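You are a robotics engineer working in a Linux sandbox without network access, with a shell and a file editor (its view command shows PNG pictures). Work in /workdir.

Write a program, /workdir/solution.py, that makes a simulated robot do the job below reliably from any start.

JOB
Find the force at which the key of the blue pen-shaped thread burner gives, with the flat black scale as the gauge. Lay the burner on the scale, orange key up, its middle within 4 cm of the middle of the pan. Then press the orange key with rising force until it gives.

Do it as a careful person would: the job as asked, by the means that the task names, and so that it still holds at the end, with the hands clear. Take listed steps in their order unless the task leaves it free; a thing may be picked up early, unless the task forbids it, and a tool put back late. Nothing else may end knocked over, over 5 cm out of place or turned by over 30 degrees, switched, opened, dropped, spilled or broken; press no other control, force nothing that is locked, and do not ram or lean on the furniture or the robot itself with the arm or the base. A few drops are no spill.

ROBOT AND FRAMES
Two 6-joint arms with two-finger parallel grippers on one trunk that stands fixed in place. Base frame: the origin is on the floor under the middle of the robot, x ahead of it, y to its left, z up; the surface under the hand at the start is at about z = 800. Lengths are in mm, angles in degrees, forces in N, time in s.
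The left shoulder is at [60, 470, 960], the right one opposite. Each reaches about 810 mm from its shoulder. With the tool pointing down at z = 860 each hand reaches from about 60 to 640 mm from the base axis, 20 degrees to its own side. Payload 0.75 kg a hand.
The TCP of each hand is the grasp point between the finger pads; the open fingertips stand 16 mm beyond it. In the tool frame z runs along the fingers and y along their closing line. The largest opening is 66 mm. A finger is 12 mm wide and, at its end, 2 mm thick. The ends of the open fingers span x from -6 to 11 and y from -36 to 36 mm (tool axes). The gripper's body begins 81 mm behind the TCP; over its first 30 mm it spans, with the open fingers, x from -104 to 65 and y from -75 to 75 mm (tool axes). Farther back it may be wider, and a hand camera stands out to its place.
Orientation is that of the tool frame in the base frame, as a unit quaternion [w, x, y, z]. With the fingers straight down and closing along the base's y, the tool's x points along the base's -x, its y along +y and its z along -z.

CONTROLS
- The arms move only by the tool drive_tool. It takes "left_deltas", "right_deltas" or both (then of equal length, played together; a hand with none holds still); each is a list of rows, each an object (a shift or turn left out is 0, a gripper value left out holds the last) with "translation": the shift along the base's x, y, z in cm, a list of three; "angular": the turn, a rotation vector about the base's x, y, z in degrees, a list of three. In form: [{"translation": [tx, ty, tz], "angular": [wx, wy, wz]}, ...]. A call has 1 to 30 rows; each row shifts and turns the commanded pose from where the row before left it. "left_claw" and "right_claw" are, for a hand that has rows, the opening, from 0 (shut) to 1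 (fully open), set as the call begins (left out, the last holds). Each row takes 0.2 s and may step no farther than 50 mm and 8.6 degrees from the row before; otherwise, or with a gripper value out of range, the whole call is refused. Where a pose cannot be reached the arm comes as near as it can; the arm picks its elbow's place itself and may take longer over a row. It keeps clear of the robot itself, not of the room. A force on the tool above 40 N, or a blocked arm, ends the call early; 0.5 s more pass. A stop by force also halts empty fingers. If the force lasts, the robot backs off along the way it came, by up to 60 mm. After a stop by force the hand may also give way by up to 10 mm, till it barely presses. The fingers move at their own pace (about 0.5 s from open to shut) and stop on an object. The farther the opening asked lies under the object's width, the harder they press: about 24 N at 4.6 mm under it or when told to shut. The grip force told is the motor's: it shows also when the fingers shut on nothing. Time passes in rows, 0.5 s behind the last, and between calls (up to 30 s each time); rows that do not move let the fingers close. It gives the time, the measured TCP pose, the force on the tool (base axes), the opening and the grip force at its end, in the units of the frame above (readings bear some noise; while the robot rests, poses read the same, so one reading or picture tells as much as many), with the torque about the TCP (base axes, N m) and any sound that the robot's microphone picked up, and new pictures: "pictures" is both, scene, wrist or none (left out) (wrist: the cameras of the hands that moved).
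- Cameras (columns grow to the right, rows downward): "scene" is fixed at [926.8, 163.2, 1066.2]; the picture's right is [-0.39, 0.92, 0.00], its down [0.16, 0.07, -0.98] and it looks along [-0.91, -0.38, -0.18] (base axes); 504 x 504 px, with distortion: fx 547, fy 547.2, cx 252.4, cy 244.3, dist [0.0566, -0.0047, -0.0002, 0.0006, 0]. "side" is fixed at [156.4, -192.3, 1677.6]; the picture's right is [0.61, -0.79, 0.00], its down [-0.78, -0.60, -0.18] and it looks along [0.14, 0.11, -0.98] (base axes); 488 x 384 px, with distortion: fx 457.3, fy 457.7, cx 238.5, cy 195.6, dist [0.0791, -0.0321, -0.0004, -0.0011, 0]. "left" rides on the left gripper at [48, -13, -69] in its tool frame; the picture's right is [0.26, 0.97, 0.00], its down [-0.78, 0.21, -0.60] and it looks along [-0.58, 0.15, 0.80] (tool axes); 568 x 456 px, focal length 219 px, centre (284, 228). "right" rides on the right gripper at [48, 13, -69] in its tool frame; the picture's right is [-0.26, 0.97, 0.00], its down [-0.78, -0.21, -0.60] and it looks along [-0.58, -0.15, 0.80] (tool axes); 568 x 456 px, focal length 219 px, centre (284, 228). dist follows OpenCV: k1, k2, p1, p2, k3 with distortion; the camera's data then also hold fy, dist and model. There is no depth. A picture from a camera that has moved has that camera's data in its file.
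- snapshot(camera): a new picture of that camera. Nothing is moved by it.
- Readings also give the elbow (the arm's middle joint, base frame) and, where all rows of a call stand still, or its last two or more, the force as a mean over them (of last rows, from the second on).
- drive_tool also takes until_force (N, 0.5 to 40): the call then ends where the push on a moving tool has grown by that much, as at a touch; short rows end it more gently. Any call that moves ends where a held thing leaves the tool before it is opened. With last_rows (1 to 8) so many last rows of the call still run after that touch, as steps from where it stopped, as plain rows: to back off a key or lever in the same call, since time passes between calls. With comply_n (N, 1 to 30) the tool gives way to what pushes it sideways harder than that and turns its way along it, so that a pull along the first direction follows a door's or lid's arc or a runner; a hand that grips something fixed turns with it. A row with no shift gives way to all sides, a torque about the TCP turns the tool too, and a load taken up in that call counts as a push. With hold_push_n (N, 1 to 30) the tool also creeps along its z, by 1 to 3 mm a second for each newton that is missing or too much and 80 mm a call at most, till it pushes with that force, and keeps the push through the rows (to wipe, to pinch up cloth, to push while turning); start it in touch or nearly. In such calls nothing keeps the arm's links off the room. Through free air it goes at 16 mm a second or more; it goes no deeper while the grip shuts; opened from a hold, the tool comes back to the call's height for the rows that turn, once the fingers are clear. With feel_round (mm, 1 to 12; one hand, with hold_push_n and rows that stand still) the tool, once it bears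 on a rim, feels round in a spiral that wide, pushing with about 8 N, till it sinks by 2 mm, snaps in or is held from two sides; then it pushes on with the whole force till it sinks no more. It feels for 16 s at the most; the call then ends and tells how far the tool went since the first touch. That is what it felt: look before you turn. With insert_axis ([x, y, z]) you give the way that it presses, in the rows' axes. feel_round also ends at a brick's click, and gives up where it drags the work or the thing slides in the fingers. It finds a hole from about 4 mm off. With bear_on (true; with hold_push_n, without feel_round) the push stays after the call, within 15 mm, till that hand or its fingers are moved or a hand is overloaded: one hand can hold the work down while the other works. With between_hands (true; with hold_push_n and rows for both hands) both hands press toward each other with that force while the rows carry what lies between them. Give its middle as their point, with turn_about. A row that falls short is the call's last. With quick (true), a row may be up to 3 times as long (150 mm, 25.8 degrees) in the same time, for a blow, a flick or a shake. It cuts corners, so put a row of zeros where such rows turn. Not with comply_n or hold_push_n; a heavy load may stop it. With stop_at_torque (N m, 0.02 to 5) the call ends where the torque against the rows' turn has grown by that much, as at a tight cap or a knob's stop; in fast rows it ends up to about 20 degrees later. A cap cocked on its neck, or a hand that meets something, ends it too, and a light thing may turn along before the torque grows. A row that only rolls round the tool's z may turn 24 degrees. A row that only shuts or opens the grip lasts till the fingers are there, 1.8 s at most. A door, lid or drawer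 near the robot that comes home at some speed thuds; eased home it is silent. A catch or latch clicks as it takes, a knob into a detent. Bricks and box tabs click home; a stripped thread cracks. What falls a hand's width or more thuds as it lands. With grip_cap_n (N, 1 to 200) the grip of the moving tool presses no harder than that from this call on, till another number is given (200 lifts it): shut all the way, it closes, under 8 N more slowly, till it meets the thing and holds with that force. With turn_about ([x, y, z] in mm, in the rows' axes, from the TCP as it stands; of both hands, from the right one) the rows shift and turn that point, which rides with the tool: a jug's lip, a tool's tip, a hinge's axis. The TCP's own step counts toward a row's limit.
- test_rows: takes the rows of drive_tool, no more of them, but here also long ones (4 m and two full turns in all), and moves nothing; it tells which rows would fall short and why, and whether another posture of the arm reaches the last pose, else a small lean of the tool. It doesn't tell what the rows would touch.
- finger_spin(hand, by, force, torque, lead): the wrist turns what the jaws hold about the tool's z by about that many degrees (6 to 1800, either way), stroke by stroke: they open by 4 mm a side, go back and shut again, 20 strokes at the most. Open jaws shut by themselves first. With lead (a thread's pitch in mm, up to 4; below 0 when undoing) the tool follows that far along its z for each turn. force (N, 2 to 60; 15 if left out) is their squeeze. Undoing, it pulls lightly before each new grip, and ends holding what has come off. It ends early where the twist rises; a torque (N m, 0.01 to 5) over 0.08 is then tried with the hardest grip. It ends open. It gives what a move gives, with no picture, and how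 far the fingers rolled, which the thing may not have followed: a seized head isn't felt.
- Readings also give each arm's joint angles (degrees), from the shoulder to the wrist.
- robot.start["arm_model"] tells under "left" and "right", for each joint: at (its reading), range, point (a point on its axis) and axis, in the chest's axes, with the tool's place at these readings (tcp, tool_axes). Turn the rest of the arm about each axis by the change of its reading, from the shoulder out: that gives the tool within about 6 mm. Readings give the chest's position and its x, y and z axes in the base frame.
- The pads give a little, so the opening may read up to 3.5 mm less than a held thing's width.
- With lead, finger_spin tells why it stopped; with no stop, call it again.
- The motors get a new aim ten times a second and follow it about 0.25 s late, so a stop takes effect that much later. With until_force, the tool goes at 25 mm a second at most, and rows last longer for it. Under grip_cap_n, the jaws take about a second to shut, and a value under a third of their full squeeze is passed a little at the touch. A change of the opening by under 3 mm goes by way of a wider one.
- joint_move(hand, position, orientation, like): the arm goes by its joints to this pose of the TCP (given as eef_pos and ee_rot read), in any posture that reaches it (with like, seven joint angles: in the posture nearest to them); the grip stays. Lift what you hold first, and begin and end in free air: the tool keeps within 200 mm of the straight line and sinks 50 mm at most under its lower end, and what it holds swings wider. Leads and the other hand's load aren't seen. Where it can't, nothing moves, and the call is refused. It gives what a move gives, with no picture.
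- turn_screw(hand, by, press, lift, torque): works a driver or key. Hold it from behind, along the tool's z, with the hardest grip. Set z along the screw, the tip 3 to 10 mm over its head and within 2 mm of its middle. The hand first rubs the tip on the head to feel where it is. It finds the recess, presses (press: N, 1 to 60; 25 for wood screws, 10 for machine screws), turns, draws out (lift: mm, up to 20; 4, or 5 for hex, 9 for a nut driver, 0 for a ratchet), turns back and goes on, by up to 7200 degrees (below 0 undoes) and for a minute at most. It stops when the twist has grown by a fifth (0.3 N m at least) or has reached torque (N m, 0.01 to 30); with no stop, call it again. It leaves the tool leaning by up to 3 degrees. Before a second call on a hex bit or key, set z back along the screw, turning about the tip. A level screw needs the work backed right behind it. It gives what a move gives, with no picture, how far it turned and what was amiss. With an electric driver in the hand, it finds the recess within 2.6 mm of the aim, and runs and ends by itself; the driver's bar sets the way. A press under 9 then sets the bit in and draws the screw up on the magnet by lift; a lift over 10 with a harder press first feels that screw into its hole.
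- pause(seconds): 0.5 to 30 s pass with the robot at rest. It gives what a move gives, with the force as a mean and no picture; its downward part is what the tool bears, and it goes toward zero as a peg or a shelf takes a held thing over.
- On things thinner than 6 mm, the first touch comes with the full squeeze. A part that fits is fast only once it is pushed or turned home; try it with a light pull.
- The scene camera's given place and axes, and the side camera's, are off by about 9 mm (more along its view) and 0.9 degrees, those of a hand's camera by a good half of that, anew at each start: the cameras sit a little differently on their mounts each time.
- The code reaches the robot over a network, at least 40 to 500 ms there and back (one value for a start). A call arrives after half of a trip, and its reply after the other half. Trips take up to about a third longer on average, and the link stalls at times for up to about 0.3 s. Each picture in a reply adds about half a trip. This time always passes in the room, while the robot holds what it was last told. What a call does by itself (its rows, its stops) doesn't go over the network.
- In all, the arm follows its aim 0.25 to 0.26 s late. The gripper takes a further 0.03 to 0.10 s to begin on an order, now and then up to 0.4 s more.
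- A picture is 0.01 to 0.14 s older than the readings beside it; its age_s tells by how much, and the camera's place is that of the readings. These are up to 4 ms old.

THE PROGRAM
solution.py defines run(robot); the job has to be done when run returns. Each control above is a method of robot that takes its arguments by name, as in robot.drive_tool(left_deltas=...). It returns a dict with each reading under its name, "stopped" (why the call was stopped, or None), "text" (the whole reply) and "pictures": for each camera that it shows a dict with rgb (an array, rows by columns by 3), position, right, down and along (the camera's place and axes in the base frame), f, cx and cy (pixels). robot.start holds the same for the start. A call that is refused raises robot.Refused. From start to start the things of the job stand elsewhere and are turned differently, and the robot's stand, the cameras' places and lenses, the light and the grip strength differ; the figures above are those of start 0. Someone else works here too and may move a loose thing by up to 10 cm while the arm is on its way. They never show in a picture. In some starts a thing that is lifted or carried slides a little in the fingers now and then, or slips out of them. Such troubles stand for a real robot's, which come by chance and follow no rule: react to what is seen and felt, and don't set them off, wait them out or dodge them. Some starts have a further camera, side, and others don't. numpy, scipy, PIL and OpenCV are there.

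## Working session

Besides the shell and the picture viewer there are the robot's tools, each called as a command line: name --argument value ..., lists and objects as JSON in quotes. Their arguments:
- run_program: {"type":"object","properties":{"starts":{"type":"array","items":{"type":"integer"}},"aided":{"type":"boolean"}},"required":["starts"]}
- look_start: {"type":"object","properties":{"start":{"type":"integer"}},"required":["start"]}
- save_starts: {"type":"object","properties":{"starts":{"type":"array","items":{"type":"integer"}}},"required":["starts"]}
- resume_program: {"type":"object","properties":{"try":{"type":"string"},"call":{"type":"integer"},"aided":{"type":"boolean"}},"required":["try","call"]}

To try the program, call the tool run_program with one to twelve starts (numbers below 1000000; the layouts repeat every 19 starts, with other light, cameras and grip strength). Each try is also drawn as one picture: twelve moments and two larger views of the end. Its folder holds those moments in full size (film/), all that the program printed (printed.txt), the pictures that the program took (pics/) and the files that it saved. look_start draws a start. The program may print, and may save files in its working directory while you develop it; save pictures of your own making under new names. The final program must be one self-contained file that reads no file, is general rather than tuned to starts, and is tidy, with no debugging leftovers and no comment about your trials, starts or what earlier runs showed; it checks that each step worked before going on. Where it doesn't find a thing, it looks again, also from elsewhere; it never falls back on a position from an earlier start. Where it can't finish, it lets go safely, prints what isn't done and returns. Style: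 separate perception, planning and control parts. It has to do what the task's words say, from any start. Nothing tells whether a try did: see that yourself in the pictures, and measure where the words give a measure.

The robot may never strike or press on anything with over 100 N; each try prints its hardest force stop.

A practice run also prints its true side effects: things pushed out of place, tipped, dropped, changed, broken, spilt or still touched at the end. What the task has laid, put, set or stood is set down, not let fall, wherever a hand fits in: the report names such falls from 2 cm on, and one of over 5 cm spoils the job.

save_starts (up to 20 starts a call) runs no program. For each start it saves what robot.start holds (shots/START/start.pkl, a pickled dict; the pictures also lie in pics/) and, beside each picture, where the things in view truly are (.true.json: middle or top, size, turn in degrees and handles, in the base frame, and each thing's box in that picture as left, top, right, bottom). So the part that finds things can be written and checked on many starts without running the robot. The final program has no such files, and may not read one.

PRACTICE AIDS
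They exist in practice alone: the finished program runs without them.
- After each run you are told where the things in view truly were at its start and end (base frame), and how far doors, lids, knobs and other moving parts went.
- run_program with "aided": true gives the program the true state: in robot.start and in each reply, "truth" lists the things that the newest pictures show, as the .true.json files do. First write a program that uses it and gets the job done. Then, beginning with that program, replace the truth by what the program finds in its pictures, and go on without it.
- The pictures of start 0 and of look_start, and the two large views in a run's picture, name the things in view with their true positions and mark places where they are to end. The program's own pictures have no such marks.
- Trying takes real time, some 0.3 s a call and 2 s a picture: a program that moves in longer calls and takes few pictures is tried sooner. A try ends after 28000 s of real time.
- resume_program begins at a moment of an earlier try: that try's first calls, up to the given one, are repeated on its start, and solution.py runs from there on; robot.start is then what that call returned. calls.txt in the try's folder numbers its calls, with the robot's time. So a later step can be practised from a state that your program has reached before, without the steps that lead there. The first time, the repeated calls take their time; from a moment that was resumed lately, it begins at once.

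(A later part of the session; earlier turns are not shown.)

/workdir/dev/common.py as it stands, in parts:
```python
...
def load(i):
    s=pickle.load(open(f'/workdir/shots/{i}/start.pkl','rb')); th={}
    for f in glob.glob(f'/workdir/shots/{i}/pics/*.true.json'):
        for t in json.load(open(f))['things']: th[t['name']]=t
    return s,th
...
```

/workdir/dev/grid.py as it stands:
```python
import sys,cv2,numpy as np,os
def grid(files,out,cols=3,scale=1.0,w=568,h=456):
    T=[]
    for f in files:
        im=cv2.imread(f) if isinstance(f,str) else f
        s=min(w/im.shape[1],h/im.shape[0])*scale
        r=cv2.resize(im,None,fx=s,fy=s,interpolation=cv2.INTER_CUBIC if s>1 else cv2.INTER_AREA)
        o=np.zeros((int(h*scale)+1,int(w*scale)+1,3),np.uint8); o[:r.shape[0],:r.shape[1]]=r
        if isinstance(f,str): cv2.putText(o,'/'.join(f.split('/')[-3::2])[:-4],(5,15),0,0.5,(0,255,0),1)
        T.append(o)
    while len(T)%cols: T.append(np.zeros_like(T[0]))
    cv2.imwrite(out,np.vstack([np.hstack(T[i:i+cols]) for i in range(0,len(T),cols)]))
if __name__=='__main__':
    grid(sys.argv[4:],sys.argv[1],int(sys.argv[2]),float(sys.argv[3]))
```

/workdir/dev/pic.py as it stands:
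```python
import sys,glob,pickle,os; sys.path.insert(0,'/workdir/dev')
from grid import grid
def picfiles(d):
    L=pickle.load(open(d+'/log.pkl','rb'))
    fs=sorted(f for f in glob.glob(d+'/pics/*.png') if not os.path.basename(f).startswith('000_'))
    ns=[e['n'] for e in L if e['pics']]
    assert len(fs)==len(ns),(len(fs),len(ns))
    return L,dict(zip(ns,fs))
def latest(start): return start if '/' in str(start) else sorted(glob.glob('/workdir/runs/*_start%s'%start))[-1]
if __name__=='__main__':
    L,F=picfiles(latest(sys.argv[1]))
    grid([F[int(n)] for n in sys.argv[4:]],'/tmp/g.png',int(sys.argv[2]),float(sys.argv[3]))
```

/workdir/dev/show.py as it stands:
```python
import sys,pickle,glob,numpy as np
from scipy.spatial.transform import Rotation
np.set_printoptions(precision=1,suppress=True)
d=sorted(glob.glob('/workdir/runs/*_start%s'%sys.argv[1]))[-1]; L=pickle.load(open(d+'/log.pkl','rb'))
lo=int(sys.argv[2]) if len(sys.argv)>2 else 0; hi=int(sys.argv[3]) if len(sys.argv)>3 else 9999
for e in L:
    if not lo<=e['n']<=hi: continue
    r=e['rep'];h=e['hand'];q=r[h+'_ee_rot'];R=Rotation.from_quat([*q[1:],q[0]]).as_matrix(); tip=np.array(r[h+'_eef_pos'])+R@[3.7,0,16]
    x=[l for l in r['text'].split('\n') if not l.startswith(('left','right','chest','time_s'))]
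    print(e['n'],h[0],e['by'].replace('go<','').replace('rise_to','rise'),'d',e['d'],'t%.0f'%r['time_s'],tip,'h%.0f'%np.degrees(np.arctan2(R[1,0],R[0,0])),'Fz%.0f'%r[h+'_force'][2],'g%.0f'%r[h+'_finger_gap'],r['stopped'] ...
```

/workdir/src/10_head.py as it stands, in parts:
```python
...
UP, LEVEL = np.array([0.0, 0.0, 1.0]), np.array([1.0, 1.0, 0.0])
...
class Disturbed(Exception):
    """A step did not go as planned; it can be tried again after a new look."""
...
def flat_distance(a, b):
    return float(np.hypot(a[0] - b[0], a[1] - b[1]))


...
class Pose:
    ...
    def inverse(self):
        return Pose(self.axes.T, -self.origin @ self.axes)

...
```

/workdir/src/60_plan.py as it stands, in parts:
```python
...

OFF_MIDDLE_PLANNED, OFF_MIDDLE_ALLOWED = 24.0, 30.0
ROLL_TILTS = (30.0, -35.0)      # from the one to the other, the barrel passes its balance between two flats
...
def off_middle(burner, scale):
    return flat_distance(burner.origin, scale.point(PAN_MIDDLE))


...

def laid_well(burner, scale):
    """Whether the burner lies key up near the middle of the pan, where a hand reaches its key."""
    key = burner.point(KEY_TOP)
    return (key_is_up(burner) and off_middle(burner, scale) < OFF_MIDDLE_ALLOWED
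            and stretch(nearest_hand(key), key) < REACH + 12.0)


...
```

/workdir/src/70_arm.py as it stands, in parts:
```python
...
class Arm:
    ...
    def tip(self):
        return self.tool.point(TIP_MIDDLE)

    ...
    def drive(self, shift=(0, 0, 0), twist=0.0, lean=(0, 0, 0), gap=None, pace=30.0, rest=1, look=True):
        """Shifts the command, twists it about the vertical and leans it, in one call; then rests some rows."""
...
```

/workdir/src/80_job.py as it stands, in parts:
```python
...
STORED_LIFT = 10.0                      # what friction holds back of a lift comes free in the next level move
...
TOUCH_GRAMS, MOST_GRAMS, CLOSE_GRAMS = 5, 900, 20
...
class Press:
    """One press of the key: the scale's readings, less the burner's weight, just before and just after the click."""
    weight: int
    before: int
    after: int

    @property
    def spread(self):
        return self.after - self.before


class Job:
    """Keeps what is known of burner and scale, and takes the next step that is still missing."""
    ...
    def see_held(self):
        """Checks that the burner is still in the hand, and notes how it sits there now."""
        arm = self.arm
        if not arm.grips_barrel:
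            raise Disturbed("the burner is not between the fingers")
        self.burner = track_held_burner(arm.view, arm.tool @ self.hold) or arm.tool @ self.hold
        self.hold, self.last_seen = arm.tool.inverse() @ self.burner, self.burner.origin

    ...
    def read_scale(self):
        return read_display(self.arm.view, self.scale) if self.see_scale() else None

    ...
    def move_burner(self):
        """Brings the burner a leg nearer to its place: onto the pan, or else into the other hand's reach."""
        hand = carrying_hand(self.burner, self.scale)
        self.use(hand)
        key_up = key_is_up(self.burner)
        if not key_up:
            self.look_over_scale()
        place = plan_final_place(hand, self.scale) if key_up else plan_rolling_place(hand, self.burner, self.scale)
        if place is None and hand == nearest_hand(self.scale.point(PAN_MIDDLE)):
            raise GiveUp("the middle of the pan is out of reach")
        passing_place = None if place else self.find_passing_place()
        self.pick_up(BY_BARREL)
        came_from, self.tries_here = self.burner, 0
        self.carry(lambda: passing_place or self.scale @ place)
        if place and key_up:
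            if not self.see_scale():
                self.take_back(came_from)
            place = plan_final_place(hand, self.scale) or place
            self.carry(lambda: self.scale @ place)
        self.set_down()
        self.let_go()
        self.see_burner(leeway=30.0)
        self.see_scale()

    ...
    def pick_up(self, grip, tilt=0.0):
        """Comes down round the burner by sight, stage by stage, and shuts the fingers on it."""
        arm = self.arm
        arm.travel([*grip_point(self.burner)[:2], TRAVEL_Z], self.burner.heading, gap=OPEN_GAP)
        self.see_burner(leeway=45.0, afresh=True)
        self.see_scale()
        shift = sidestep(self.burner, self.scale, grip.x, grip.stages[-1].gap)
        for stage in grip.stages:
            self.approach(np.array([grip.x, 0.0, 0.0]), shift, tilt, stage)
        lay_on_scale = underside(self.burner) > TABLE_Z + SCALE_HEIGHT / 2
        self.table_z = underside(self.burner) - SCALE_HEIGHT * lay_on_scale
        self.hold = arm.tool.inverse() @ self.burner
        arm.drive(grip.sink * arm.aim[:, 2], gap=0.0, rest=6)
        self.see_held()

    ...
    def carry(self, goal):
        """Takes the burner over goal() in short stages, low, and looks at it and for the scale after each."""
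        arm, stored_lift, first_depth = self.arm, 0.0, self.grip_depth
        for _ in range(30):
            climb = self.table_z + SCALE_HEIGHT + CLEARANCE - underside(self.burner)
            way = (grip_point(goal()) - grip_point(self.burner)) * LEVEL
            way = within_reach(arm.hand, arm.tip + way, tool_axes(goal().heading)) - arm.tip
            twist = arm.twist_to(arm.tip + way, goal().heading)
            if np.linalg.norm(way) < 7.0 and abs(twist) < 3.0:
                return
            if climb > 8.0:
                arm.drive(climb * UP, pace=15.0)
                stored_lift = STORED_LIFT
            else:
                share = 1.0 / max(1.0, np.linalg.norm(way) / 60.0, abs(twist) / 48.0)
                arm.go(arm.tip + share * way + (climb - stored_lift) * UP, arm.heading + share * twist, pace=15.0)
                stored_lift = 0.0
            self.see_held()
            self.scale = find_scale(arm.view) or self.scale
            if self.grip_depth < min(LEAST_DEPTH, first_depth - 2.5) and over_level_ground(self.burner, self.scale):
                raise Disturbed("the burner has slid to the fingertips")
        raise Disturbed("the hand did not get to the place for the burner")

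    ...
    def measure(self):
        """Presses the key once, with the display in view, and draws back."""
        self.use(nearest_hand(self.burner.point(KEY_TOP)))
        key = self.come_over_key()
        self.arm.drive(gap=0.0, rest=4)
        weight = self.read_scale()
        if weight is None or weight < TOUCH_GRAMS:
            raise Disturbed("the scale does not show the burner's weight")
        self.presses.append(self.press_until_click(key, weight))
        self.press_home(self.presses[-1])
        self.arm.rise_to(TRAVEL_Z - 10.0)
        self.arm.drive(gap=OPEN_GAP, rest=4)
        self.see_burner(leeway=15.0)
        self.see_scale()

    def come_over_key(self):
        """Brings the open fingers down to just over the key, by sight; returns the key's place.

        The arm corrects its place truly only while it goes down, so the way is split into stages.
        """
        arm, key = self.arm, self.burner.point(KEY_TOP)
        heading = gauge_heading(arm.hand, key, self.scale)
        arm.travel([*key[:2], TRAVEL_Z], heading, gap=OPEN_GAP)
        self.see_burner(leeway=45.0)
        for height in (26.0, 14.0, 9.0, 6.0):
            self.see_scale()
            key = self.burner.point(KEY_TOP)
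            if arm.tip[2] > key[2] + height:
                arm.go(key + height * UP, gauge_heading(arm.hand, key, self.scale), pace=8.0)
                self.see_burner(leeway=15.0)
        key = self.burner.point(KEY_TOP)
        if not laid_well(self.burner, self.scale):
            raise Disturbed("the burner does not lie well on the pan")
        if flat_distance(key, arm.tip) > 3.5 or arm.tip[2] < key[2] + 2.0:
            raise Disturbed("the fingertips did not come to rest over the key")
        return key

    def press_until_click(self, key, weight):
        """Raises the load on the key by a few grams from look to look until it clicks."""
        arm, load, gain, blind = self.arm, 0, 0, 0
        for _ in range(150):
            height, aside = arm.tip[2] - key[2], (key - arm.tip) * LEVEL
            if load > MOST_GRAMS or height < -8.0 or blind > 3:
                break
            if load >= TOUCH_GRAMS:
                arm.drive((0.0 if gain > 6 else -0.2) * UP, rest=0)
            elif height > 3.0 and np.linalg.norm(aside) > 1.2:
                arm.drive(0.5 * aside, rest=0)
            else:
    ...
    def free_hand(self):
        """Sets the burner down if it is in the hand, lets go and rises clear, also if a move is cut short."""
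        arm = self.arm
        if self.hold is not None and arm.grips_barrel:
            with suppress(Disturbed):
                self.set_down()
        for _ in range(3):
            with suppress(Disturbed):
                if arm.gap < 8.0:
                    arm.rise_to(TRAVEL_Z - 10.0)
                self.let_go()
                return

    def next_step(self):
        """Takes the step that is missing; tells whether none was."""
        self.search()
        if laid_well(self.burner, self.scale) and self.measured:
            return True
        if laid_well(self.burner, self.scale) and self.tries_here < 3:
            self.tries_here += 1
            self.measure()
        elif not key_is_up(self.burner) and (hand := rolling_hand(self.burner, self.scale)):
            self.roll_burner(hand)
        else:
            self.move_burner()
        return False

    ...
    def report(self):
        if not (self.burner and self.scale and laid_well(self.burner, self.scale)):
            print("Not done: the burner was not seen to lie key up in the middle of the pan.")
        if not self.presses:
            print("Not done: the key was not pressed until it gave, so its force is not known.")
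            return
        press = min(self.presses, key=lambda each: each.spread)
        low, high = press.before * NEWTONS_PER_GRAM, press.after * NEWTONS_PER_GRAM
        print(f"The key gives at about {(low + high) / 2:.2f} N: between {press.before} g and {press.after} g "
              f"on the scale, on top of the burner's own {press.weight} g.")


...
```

```bash
cd /workdir; python dev/show.py 78 | grep -n -E "take_back|come_over|free_hand" | cut -c1-60 | head -40; python dev/show.py 78 84 135 | cut -c1-210
```

```text
96:96 l carry<take_back<move_burner d [ 0.   0.  19.1] t179 
97:97 l carry<take_back<move_burner d [0.  0.  8.3] t180 [35
98:98 l carry<take_back d [ 35.2   0.7 -10.4] t183 [391.2 -1
99:99 l carry<take_back d [ -2.2   8.9 -13.2] t185 [384.5  -
100:100 l carry<take_back<move_burner d [ 0.   0.  19.7] t18
101:101 l carry<take_back d [ 5.9 -5.6 -7.9] t188 [393.3  -9
102:102 l carry<take_back d [ -4.1   6.  -12.1] t189 [387.7 
103:103 l carry<take_back<move_burner d [ 0.  0. 20.] t191 [
104:104 l carry<take_back d [ 4.2 -7.3 -5.5] t192 [394.9 -10
105:105 l carry<take_back d [ -6.    7.  -14.7] t194 [387.1 
106:106 l carry<take_back<move_burner d [ 0.   0.  20.1] t19
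107:107 l carry<take_back d [ 4.8 -8.1 -5.5] t197 [394.6 -10
108:108 l carry<take_back d [ -5.8   7.2 -14.8] t199 [386.6 
109:109 l carry<take_back<move_burner d [ 0.   0.  19.9] t20
110:110 l carry<take_back d [ 4.8 -6.3 -7.2] t202 [392.9  -9
111:111 l carry<take_back d [ -3.9   6.2 -14.2] t204 [387.4 
112:112 l carry<take_back<move_burner d [ 0.   0.  19.9] t20
113:113 l carry<take_back d [ 5.8 -7.9 -2. ] t207 [394.1 -11
114:114 l carry<take_back d [ -5.5   8.8 -17. ] t209 [386.3 
115:115 l carry<take_back<move_burner d [ 0.   0.  20.2] t21
116:116 l carry<take_back d [ 6.  -8.4 -4.1] t212 [394.2 -11
117:117 l carry<take_back d [ -5.6   8.2 -16.2] t214 [386.4 
118:118 l carry<take_back<move_burner d [ 0.  0. 20.] t216 [
119:119 l carry<take_back d [ 5.3 -7.6 -5.7] t217 [393.7  -9
120:120 l carry<take_back d [ -4.7   6.3 -13.7] t219 [387.2 
121:121 l carry<take_back<move_burner d [ 0.   0.  20.3] t22
122:122 l set_down<take_back<move_burner d [ 0.  0. -7.] t22
123:123 l set_down<take_back<move_burner d [ 0.  0. -7.] t22
124:124 l set_down<take_back<move_burner d [ 0.   0.  -5.2] 
125:125 l set_down<take_back<move_burner d [ 0.   0.  -2.1] 
126:126 l set_down<take_back<move_burner d [ 0.   0.  -2.1] 
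127:127 l set_down<take_back<move_burner d [ 0.  0. -2.] t22
128:128 l set_down<take_back<move_burner d [ 0.  0. -2.] t23
129:129 l set_down<take_back<move_burner d [ 0.  0. -2.] t23
130:130 l set_down<take_back<move_burner d [ 0.  0. -2.] t23
131:131 l set_down<take_back<move_burner d [ 0.  0. -2.] t23
132:132 l set_down<take_back<move_burner d [ 0.  0. -2.] t23
133:133 l set_down<take_back<move_burner d [ 0.  0. -2.] t23
134:134 l set_down<take_back<move_burner d [ 0.  0. -2.] t24
135:135 l set_down<take_back<move_burner d [ 0.  0. -2.] t24
84 r look<let_roll_burner d [0. 0. 0.] t151 [321.3 -18.6 893.8] h-144 Fz-4 g24 
85 r travel<roll_burner d [72.   7.  -5.8] t154 [384.9  -6.5 866.7] h-144 Fz-2 g44  found B [384.   -7.1 825.3] h-142 p-3 r-2 S [264.8 -28.4 806.4] h-4 p2 r-1 found B [384.   -7.1 825.3] h-142 p-3 r-2 S [264.8 
86 r rise<travel d [ 0.   0.  17.3] t155 [387.   -4.1 896.7] h-144 Fz-6 g44 
87 r travel<park d [ -96.1 -388.2   93.3] t159 [ 293.2 -383.1 1000.9] h-180 Fz3 g44 
88 l travel<pick_up d [  99.1 -383.2 -105. ] t163 [391.8   8.1 883.4] h-142 Fz-3 g44  B [379.6 -19.5 833.8] h-140 p4 r-1 S [264.8 -28.4 806.4] h-4 p2 r-1 0.00=0
89 l approach<pick_up d [ -5.3 -13.2 -25.6] t165 [384.3  -4.2 857.8] h-140 Fz-1 g44  B [380.6 -19.  833.1] h-140 p4 r-1
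90 l approach<pick_up d [ 3.3 -0.5 -0.7] t166 [386.1  -7.2 856.6] h-140 Fz-3 g44  B [380.7 -18.8 832.2] h-140 p4 r-1
91 l approach<pick_up d [ 1.8  2.4 -0.3] t168 [388.   -6.5 856. ] h-140 Fz4 g44  B [381.1 -19.  832.7] h-139 p4 r-1
92 l approach<pick_up d [  3.6  -3.3 -30.8] t169 [391.2  -8.5 824.9] h-140 Fz2 g44  B [382.9 -18.  831.3] h-139 p4 r1
93 l pick_up<move_burner<next_step d [0. 0. 0.] t173 [392.5  -8.5 824.3] h-140 Fz5 g18  H [16.9 -0.  -9.3] h0 p5 r1 u17.6
94 l carry<move_burner<next_step d [ 0.   0.  20.4] t174 [391.6  -6.7 837.1] h-140 Fz-3 g18  H [17.   0.  -9.3] h0 p5 r1 u30.3
95 l carry<move_burner d [-36.8  -4.   -2.3] t177 [360.1 -10.1 824.6] h-92 Fz-1 g18  H [16.9  0.3 -9.2] h0 p6 r2 u18.9 S [264.8 -28.4 806.4] h-4 p2 r-1 0.30=62
96 l carry<take_back<move_burner d [ 0.   0.  19.1] t179 [357.1  -7.2 834.7] h-92 Fz-9 g18  H [16.9  0.2 -9.1] h0 p6 r2 u29.7
97 l carry<take_back<move_burner d [0.  0.  8.3] t180 [357.5  -8.1 843.5] h-92 Fz-8 g18  H [16.9  0.2 -9.2] h0 p6 r2 u38.4
98 l carry<take_back d [ 35.2   0.7 -10.4] t183 [391.2 -12.3 858.8] h-139 Fz4 g18  H [17.  -0.  -9.2] h0 p6 r1 u51.2
99 l carry<take_back d [ -2.2   8.9 -13.2] t185 [384.5  -0.  825.4] h-139 Fz-2 g18  H [17.   0.1 -9.1] h0 p6 r1 u18.3
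100 l carry<take_back<move_burner d [ 0.   0.  19.7] t186 [385.1  -0.5 843.2] h-139 Fz-7 g18  H [17.   0.  -9.2] h0 p6 r1 u35.9
101 l carry<take_back d [ 5.9 -5.6 -7.9] t188 [393.3  -9.5 857.6] h-139 Fz-4 g18  H [17.  -0.  -9.2] h0 p6 r1 u50.1
102 l carry<take_back d [ -4.1   6.  -12.1] t189 [387.7  -0.2 824.8] h-139 Fz-0 g18  H [17.   0.  -9.2] h0 p5 r1 u18.0
103 l carry<take_back<move_burner d [ 0.  0. 20.] t191 [387.    0.7 840.6] h-139 Fz-8 g18  H [17.  -0.  -9.3] h0 p6 r1 u33.5
104 l carry<take_back d [ 4.2 -7.3 -5.5] t192 [394.9 -10.1 859.9] h-139 Fz-3 g18  H [17.  -0.  -9.2] h0 p6 r1 u52.7
105 l carry<take_back d [ -6.    7.  -14.7] t194 [387.1   0.7 824.8] h-139 Fz-2 g18  H [17.   0.  -9.2] h0 p5 r1 u17.9
106 l carry<take_back<move_burner d [ 0.   0.  20.1] t196 [386.6   1.5 840.4] h-139 Fz-8 g18  H [17.   0.  -9.3] h0 p6 r1 u33.5
107 l carry<take_back d [ 4.8 -8.1 -5.5] t197 [394.6 -10.3 859.9] h-139 Fz-4 g18  H [17.  -0.  -9.3] h0 p5 r1 u52.8
108 l carry<take_back d [ -5.8   7.2 -14.8] t199 [386.6  -0.5 824.9] h-139 Fz-1 g18  H [17.   0.  -9.2] h0 p5 r1 u18.1
109 l carry<take_back<move_burner d [ 0.   0.  19.9] t201 [386.3   0.  842.2] h-139 Fz-7 g18  H [17.  -0.  -9.2] h0 p6 r1 u35.2
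110 l carry<take_back d [ 4.8 -6.3 -7.2] t202 [392.9  -9.4 859.4] h-139 Fz-4 g18  H [17.  -0.  -9.2] h0 p6 r1 u52.2
111 l carry<take_back d [ -3.9   6.2 -14.2] t204 [387.4  -1.3 824.9] h-139 Fz-0 g18  H [17.   0.  -9.1] h0 p5 r1 u18.1
112 l carry<take_back<move_burner d [ 0.   0.  19.9] t206 [385.9   0.7 836.9] h-139 Fz-8 g18  H [17.   0.  -9.2] h0 p6 r1 u30.0
113 l carry<take_back d [ 5.8 -7.9 -2. ] t207 [394.1 -11.4 862.2] h-139 Fz-2 g18  H [17.  -0.  -9.2] h0 p6 r1 u55.0
114 l carry<take_back d [ -5.5   8.8 -17. ] t209 [386.3   0.  824.7] h-139 Fz-2 g18  H [17.   0.  -9.2] h0 p6 r1 u17.8
115 l carry<take_back<move_burner d [ 0.   0.  20.2] t210 [385.5   1.5 838.9] h-139 Fz-6 g18  H [17.   0.1 -9.1] h0 p6 r1 u32.1
116 l carry<take_back d [ 6.  -8.4 -4.1] t212 [394.2 -11.  861.4] h-139 Fz-3 g18  H [17.  -0.1 -9.2] h0 p6 r1 u54.2
117 l carry<take_back d [ -5.6   8.2 -16.2] t214 [386.4   0.4 824.8] h-139 Fz-3 g18  H [17.   0.1 -9.1] h0 p6 r1 u18.0
118 l carry<take_back<move_burner d [ 0.  0. 20.] t216 [386.    1.1 840.6] h-139 Fz-7 g18  H [17.  -0.  -9.2] h0 p6 r1 u33.7
119 l carry<take_back d [ 5.3 -7.6 -5.7] t217 [393.7  -9.6 858.9] h-139 Fz-3 g18  H [17.  -0.  -9.2] h0 p6 r1 u51.7
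120 l carry<take_back d [ -4.7   6.3 -13.7] t219 [387.2  -0.5 824.6] h-139 Fz-2 g18  H [17.   0.  -9.2] h0 p6 r1 u17.7
121 l carry<take_back<move_burner d [ 0.   0.  20.3] t220 [387.2  -0.5 843.4] h-139 Fz-8 g18  H [17.   0.  -9.2] h0 p6 r1 u36.4 S [261.9 -36.4 826. ] h0 p-3 r-2 0.00=0
122 l set_down<take_back<move_burner d [ 0.  0. -7.] t222 [387.9  -1.3 839.8] h-139 Fz-2 g18  H [17.   0.  -9.2] h0 p6 r1 u32.8 S [261.9 -36.4 826. ] h0 p-3 r-2 0.00=0
123 l set_down<take_back<move_burner d [ 0.  0. -7.] t223 [387.8  -1.5 835.1] h-139 Fz0 g18  H [17.   0.  -9.2] h0 p6 r1 u28.2 S [261.9 -36.4 826. ] h0 p-3 r-2 0.00=0
124 l set_down<take_back<move_burner d [ 0.   0.  -5.2] t225 [388.2  -2.  832. ] h-139 Fz0 g18  H [17.   0.  -9.1] h0 p6 r1 u25.1 S [261.9 -36.4 826. ] h0 p-3 r-2 0.00=0
125 l set_down<take_back<move_burner d [ 0.   0.  -2.1] t226 [388.5  -2.4 832. ] h-139 Fz0 g18  H [17.   0.  -9.1] h0 p6 r1 u25.1 S [261.9 -36.4 826. ] h0 p-3 r-2 0.00=0
126 l set_down<take_back<move_burner d [ 0.   0.  -2.1] t228 [388.6  -2.8 830.1] h-139 Fz1 g18  H [17.   0.  -9.1] h0 p6 r1 u23.2 S [261.9 -36.4 826. ] h0 p-3 r-2 0.00=0
127 l set_down<take_back<move_burner d [ 0.  0. -2.] t229 [388.6  -2.7 828.9] h-139 Fz0 g18  H [17.   0.  -9.1] h0 p6 r1 u21.9 S [261.9 -36.4 826. ] h0 p-3 r-2 0.00=0
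128 l set_down<take_back<move_burner d [ 0.  0. -2.] t231 [388.8  -2.9 827.6] h-139 Fz1 g18  H [17.   0.  -9.1] h0 p6 r1 u20.7 S [261.9 -36.4 826. ] h0 p-3 r-2 0.00=0
129 l set_down<take_back<move_burner d [ 0.  0. -2.] t232 [388.3  -2.2 824.4] h-139 Fz3 g18  H [17.   0.  -9.1] h0 p5 r1 u17.7 S [261.9 -36.4 826. ] h0 p-3 r-2 0.00=0
130 l set_down<take_back<move_burner d [ 0.  0. -2.] t234 [388.7  -2.8 824.3] h-139 Fz4 g18  H [17.   0.  -9.2] h0 p5 r1 u17.5 S [261.9 -36.4 826. ] h0 p-3 r-2 0.00=0
131 l set_down<take_back<move_burner d [ 0.  0. -2.] t235 [389.1  -2.8 824.3] h-139 Fz6 g18  H [17.   0.  -9.1] h0 p5 r1 u17.6 S [261.9 -36.4 826. ] h0 p-3 r-2 0.00=0
132 l set_down<take_back<move_burner d [ 0.  0. -2.] t237 [389.2  -3.  824.4] h-139 Fz4 g18  H [17.   0.  -9.1] h0 p5 r1 u17.7 S [261.9 -36.4 826. ] h0 p-3 r-2 0.00=0
133 l set_down<take_back<move_burner d [ 0.  0. -2.] t238 [389.4  -3.1 824.3] h-139 Fz7 g18  H [17.   0.  -9.1] h0 p5 r1 u17.6 S [261.9 -36.4 826. ] h0 p-3 r-2 0.00=0
134 l set_down<take_back<move_burner d [ 0.  0. -2.] t240 [389.7  -3.6 824.1] h-139 Fz8 g18  H [17.   0.  -9.1] h0 p5 r1 u17.4 S [261.9 -36.4 826. ] h0 p-3 r-2 0.00=0
135 l set_down<take_back<move_burner d [ 0.  0. -2.] t241 [389.9  -3.8 824. ] h-139 Fz10 g18  H [17.   0.  -9.1] h0 p5 r1 u17.4 S [261.9 -36.4 826. ] h0 p-3 r-2 0.00=0
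```

```bash
cd /workdir; python dev/show.py 78 136 185 | cut -c1-200; python dev/pic.py 78 2 1.2 95 97
```

```text
136 l let_take_back<move_burner d [0. 0. 0.] t243 [389.8  -3.6 823.3] h-139 Fz2 g44 
137 l rise<let_go d [-3.3  4.7 55.7] t244 [384.7   3.7 854.4] h-139 Fz-8 g44 
138 l rise<let_go d [ 1.9 -2.5 24.6] t245 [389.4  -2.9 905.9] h-139 Fz-4 g44 
139 l look<let_take_back d [0. 0. 0.] t246 [389.5  -3.  906.3] h-139 Fz-4 g44 
140 l let_free_hand d [0. 0. 0.] t248 [389.6  -3.1 906.3] h-139 Fz-4 g44 
141 l look<let_free_hand d [0. 0. 0.] t250 [389.6  -3.2 906.3] h-139 Fz-2 g44 
142 l travel<park d [-98.9 391.   83.7] t254 [292.5 385.7 991.6] h-180 Fz2 g44 
143 r travel<search d [ 71.4 362.5 -40.9] t257 [363.9 -27.4 957.1] h-180 Fz-9 g66 
144 r travel<search d [ -83.9 -182.6   52.9] t260 [ 280.5 -206.9 1007.8] h180 Fz4 g66  found B [376.2 -15.6 833.7] h-140 p4 r2 S [280.5 -24.7 822.4] h-2 p2 r1 found B [376.2 -15.6 833.7] h-140 p4 r2 S
145 r travel<come_over_key d [  82.6  178.8 -122.8] t264 [362.2 -29.9 886.7] h108 Fz-4 g44  B [383.6  -3.2 827.5] h-142 p-3 r-3 S [267.3 -21.2 808.8] h-2 p3 r2 0.91=48
146 r come_over_key<measure d [  9.5  16.5 -21.3] t266 [372.3 -13.6 866.1] h102 Fz-2 g44  B [381.6  -3.4 825.7] h-141 p-4 r-4 S [265.3 -21.2 807.4] h-2 p3 r2 0.90=48
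147 r come_over_key<measure d [ -2.3  -0.2 -14.8] t268 [371.9 -10.7 856.5] h102 Fz6 g44  B [380.6  -3.6 825.2] h-141 p-5 r-4 S [263.7 -21.7 806.8] h-1 p3 r1 0.91=48
148 r come_over_key<measure d [ -3.   -3.5 -10.9] t270 [367.9 -15.9 836.5] h102 Fz3 g44  B [379.2  -5.2 824.8] h-141 p-6 r-5 S [263.5 -22.7 807.9] h-2 p4 r2 0.92=48
149 r let_free_hand d [0. 0. 0.] t272 [367.6 -16.4 835.7] h102 Fz2 g44 
150 r rise<let_go d [ 0.  -0.  43.3] t273 [364.8 -19.5 860.5] h102 Fz-8 g44 
151 r rise<let_go d [ 2.8  3.1 18.5] t274 [368.  -14.7 888.7] h102 Fz-7 g44 
152 r look<let_free_hand d [0. 0. 0.] t275 [368.1 -14.6 889.2] h102 Fz-8 g44  found B [383.2  -2.6 826.2] h-142 p-3 r-4 S [263.5 -22.7 807.9] h-2 p4 r2 found B [383.2  -2.6 826.2] h-142 p-3 r-4 S [263
153 r travel<come_over_key d [ 3.6  1.9 -4.2] t276 [371.7 -10.7 898.8] h102 Fz-5 g44  B [383.6  -2.1 826. ] h-142 p-2 r-4 S [267.1 -19.8 807.7] h-2 p3 r1 0.91=48
154 r come_over_key<measure d [  0.5  -1.6 -34.8] t279 [374.   -9.1 867.2] h101 Fz5 g44  B [381.4  -3.1 825.4] h-141 p-4 r-4 S [265.  -20.8 807.2] h-2 p3 r1 0.91=48
155 r come_over_key<measure d [ -4.2  -4.4 -16.1] t281 [369.1 -16.4 839.5] h101 Fz2 g44  B [379.5  -5.  824.9] h-141 p-6 r-4 S [263.4 -22.6 807.7] h-2 p4 r2 0.92=48 S [263.4 -22.6 807.7] h-2 p4 r2 0.9
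156 r measure<next_step<_next_step d [0. 0. 0.] t284 [369.1 -17.4 837.8] h101 Fz-1 g0  S [263.6 -22.7 807.8] h-2 p4 r2 0.90=48
157 r press_until_click<measure<next_step d [ 0.   0.  -0.2] t286 [368.9 -17.5 837.8] h101 Fz-2 g0  S [263.4 -22.7 807.8] h-2 p4 r2 0.91=48
158 r press_until_click<measure<next_step d [ 0.   0.  -0.2] t287 [368.9 -17.6 837.9] h101 Fz-1 g0  S [263.3 -22.9 807.7] h-2 p4 r2 0.92=48
159 r press_until_click<measure<next_step d [ 0.   0.  -0.2] t288 [369.  -17.6 838. ] h101 Fz-0 g0  S [263.1 -22.9 807.5] h-2 p3 r1 0.92=48
160 r press_until_click<measure<next_step d [ 0.   0.  -0.2] t289 [369.  -17.7 838. ] h101 Fz-0 g0  S [263.4 -22.8 807.7] h-2 p4 r2 0.92=48
161 r press_until_click<measure<next_step d [ 0.   0.  -0.2] t291 [369.  -17.7 838.1] h101 Fz-1 g0  S [263.6 -22.7 807.9] h-2 p4 r2 0.92=48
162 r press_until_click<measure<next_step d [ 0.   0.  -0.2] t292 [369.  -17.7 838.2] h101 Fz-1 g0  S [263.5 -22.6 807.9] h-2 p4 r1 0.90=48
163 r press_until_click<measure<next_step d [ 0.   0.  -0.2] t293 [369.1 -17.8 838.2] h101 Fz1 g0  S [263.7 -22.7 808. ] h-2 p4 r2 0.90=48
164 r press_until_click<measure<next_step d [ 0.   0.  -0.2] t294 [369.3 -17.6 838.2] h101 Fz2 g0  S [263.3 -22.8 807.6] h-2 p4 r1 0.93=48
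165 r press_until_click<measure<next_step d [ 0.   0.  -0.2] t296 [369.3 -17.7 838.1] h101 Fz-0 g0  S [263.8 -22.6 807.9] h-2 p4 r2 0.92=48
166 r press_until_click<measure<next_step d [ 0.   0.  -0.2] t297 [369.5 -17.5 837.8] h101 Fz2 g0  S [263.5 -22.7 807.9] h-2 p4 r1 0.90=48
167 r press_until_click<measure<next_step d [ 0.   0.  -0.2] t298 [369.3 -17.7 837.6] h101 Fz2 g0  S [263.5 -22.8 807.8] h-2 p4 r2 0.91=48
168 r press_until_click<measure<next_step d [ 0.   0.  -0.2] t299 [369.2 -17.8 837.4] h101 Fz1 g0  S [263.4 -22.8 807.7] h-2 p4 r2 0.91=48
169 r press_until_click<measure<next_step d [ 0.   0.  -0.2] t300 [369.1 -17.9 837.3] h101 Fz1 g0  S [263.2 -22.9 807.5] h-2 p4 r2 0.91=48
170 r press_until_click<measure<next_step d [ 0.   0.  -0.2] t302 [369.4 -17.5 836.9] h101 Fz2 g0  S [263.  -22.9 807.2] h-2 p3 r1 0.91=48
171 r press_until_click<measure<next_step d [ 0.   0.  -0.2] t303 [369.3 -17.6 836.8] h101 Fz1 g0  S [263.5 -22.7 807.7] h-2 p4 r2 0.93=100
172 r press_until_click<measure<next_step d [0. 0. 0.] t304 [369.3 -17.7 836.8] h101 Fz1 g0  S [263.6 -22.7 807.8] h-2 p4 r2 0.93=120
173 r press_until_click<measure<next_step d [0. 0. 0.] t305 [369.2 -17.7 836.8] h101 Fz-0 g0  S [263.9 -22.5 808.1] h-2 p4 r2 0.93=121
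174 r press_until_click<measure<next_step d [ 0.   0.  -0.2] t307 [369.5 -17.5 836.7] h101 Fz3 g0  S [263.6 -22.8 807.5] h-2 p4 r2 0.93=124
175 r press_until_click<measure<next_step d [ 0.   0.  -0.2] t308 [369.5 -17.5 836.6] h101 Fz0 g0  S [263.7 -22.7 807.6] h-2 p4 r2 0.95=131
176 r press_until_click<measure<next_step d [0. 0. 0.] t310 [369.4 -17.5 836.7] h101 Fz-0 g0  S [263.6 -22.7 807.6] h-2 p4 r2 0.95=127
177 r press_until_click<measure<next_step d [ 0.   0.  -0.2] t311 [369.4 -17.5 836.7] h101 Fz0 g0  S [263.5 -22.8 807.5] h-2 p4 r2 0.93=124
178 r press_until_click<measure<next_step d [ 0.   0.  -0.2] t312 [369.4 -17.5 836.8] h101 Fz0 g0  S [263.4 -22.9 807.4] h-2 p3 r1 0.94=121
179 r press_until_click<measure<next_step d [ 0.   0.  -0.2] t313 [369.4 -17.6 836.8] h101 Fz0 g0  S [263.5 -22.9 807.5] h-2 p4 r2 0.94=116
180 r press_until_click<measure<next_step d [ 0.   0.  -0.2] t315 [369.4 -17.6 836.8] h101 Fz2 g0  S [263.7 -22.8 807.6] h-2 p4 r2 0.94=121
181 r press_until_click<measure<next_step d [ 0.   0.  -0.2] t316 [369.4 -17.6 836.8] h101 Fz1 g0  S [263.6 -22.9 807.5] h-2 p4 r2 0.94=122
182 r press_until_click<measure<next_step d [ 0.   0.  -0.2] t317 [369.3 -17.6 836.7] h101 Fz-0 g0  S [263.5 -22.9 807.4] h-2 p4 r2 0.94=123
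183 r press_until_click<measure<next_step d [ 0.   0.  -0.2] t319 [369.4 -17.4 836.7] h101 Fz2 g0  S [263.6 -22.7 807.6] h-2 p4 r2 0.93=124
184 r press_until_click<measure<next_step d [ 0.   0.  -0.2] t320 [369.4 -17.4 836.6] h101 Fz2 g0  S [264.  -22.4 808.1] h-2 p4 r2 0.94=132
185 r press_until_click<measure<next_step d [0. 0. 0.] t321 [369.4 -17.4 836.5] h101 Fz2 g0  S [263.9 -22.6 807.9] h-2 p4 r2 0.94=137
```

View /tmp/g.png

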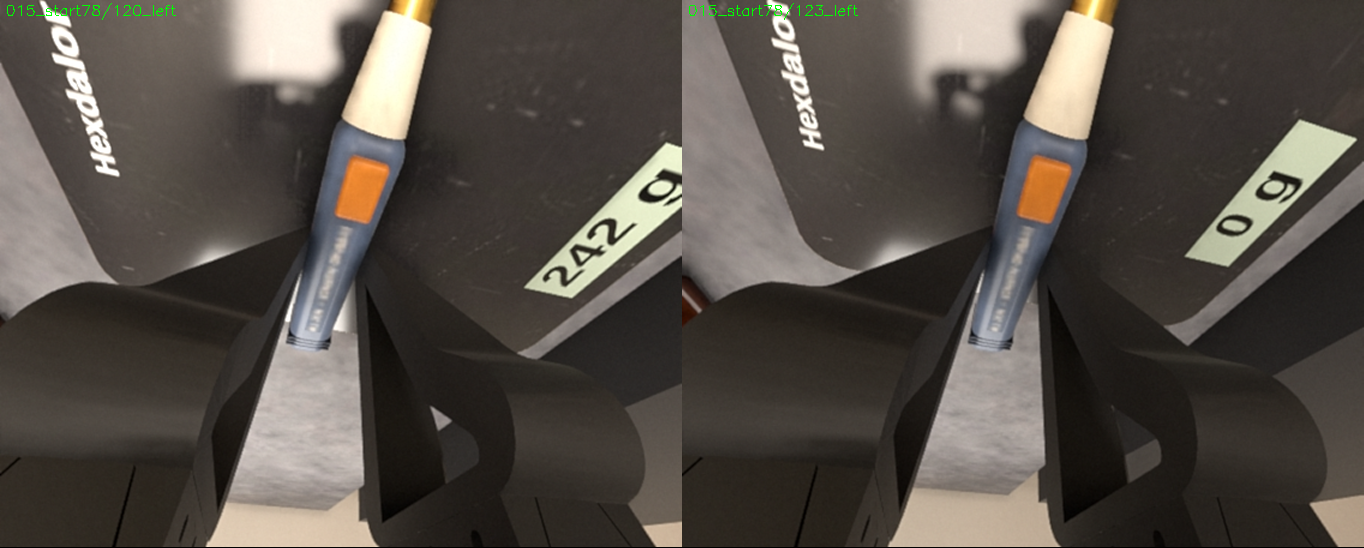

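```bash
cd /workdir; python - <<'E'
p='src/80_job.py'; s=open(p).read()
def rep(a,b):
    global s
    assert s.count(a)==1,(a,s.count(a)); s=s.replace(a,b)
rep('''        arm, stored_lift, first_depth = self.arm, 0.0, self.grip_depth
''','''        arm, stored_lift, first_depth, arrivals = self.arm, 0.0, self.grip_depth, 0
''')
rep('''            if np.linalg.norm(way) < 7.0 and abs(twist) < 3.0:
                return
            if climb > 8.0:
                arm.drive(climb * UP, pace=15.0)
                stored_lift = STORED_LIFT
            else:
''','''            if climb > 8.0:
                arm.drive(climb * UP, pace=15.0)
                stored_lift = STORED_LIFT
            elif np.linalg.norm(way) < max(7.0, 4.0 * arrivals) and abs(twist) < 3.0:
                return      # a stretched arm overshoots, so less is asked of each further correction
            else:
''')
rep('''                stored_lift = 0.0
            self.see_held()''','''                stored_lift, arrivals = 0.0, arrivals + (share == 1.0)
            self.see_held()''')
rep('''        came_from, self.tries_here = self.burner, 0
''','''        came_from = self.burner
''')
rep('''        self.hold = arm.tool.inverse() @ self.burner
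        arm.drive(grip.sink''','''        self.hold, self.presses, self.tries_here = arm.tool.inverse() @ self.burner, [], 0
        arm.drive(grip.sink''')
rep('''        self.arm.drive(gap=0.0, rest=4)
        weight = self.read_scale()
        if weight is None or weight < TOUCH_GRAMS:
            raise Disturbed("the scale does not show the burner's weight")
        self.presses.append(self.press_until_click(key, weight))
''','''        self.presses.append(self.press_until_click(key, self.shut_and_weigh()))
''')
rep('''        if not laid_well(self.burner, self.scale):
            raise Disturbed("the burner does not lie well on the pan")
        if flat_distance(key, arm.tip) > 3.5 or arm.tip[2] < key[2] + 2.0:
            raise Disturbed("the fingertips did not come to rest over the key")
        return key
''','''        if not laid_well(self.burner, self.scale):
            raise Disturbed("the burner does not lie well on the pan")
        if flat_distance(key, arm.tip) > 3.5 or arm.tip[2] < key[2] + 2.0:
            raise Disturbed("the fingertips did not come to rest over the key")
        return key

    def shut_and_weigh(self):
        """Shuts the fingertips over the key; returns the grams that the untouched burner weighs."""
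        before = self.read_scale()
        self.arm.drive(gap=0.0, rest=4)
        weight = self.read_scale()
        if weight is None or weight < TOUCH_GRAMS:
            raise Disturbed("the scale does not show the burner's weight")
        if not self.arm.is_shut or abs(weight - (before or weight)) >= TOUCH_GRAMS:
            raise Disturbed("the fingertips touched the key as they shut")
        return weight
''')
rep('''                if arm.gap < 8.0:
''','''                if arm.is_shut:
''')
rep('''        if laid_well(self.burner, self.scale) and self.tries_here < 3:
''','''        if laid_well(self.burner, self.scale, OFF_MIDDLE_GOOD) and self.tries_here < 3:
''')
rep('''"Not done: the key was not pressed until it gave, so its force is not known."''','''"Not done: the key of the laid burner was not pressed until it gave, so its force is not known."''')
open(p,'w').write(s)
p='src/70_arm.py'; s=open(p).read()
rep('''    @property
    def grips_barrel(self):''','''    @property
    def is_shut(self):
        return self.gap < 3.0

    @property
    def grips_barrel(self):''')
open(p,'w').write(s)
p='src/60_plan.py'; s=open(p).read()
rep('''OFF_MIDDLE_PLANNED, OFF_MIDDLE_ALLOWED = 24.0, 30.0''','''OFF_MIDDLE_PLANNED, OFF_MIDDLE_GOOD, OFF_MIDDLE_ALLOWED = 24.0, 29.0, 34.0''')
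rep('''def laid_well(burner, scale):''','''def laid_well(burner, scale, allowed=OFF_MIDDLE_ALLOWED):''')
rep('''off_middle(burner, scale) < OFF_MIDDLE_ALLOWED''','''off_middle(burner, scale) < allowed''')
open(p,'w').write(s)
E
python - <<'E'
import pickle,glob,numpy as np
g=[]
for d in glob.glob('/workdir/runs/01[2-5]*'):
    L=pickle.load(open(d+'/log.pkl','rb'))
    g+=[e['rep'][e['hand']+'_finger_gap'] for e in L if e['by'].startswith('measure<') and e['rep'][e['hand']+'_finger_gap']<30]
print(np.round(sorted(g),1))
E
dev/build.sh
```

```text
[0.  0.  0.  0.  0.  0.  0.  0.  0.  0.  0.  0.  0.  0.  0.  0.  0.  0.
 0.  0.  0.  0.  0.  0.  0.  0.2 0.5 0.6 0.7 0.9 1. ]
1433 solution.py
```

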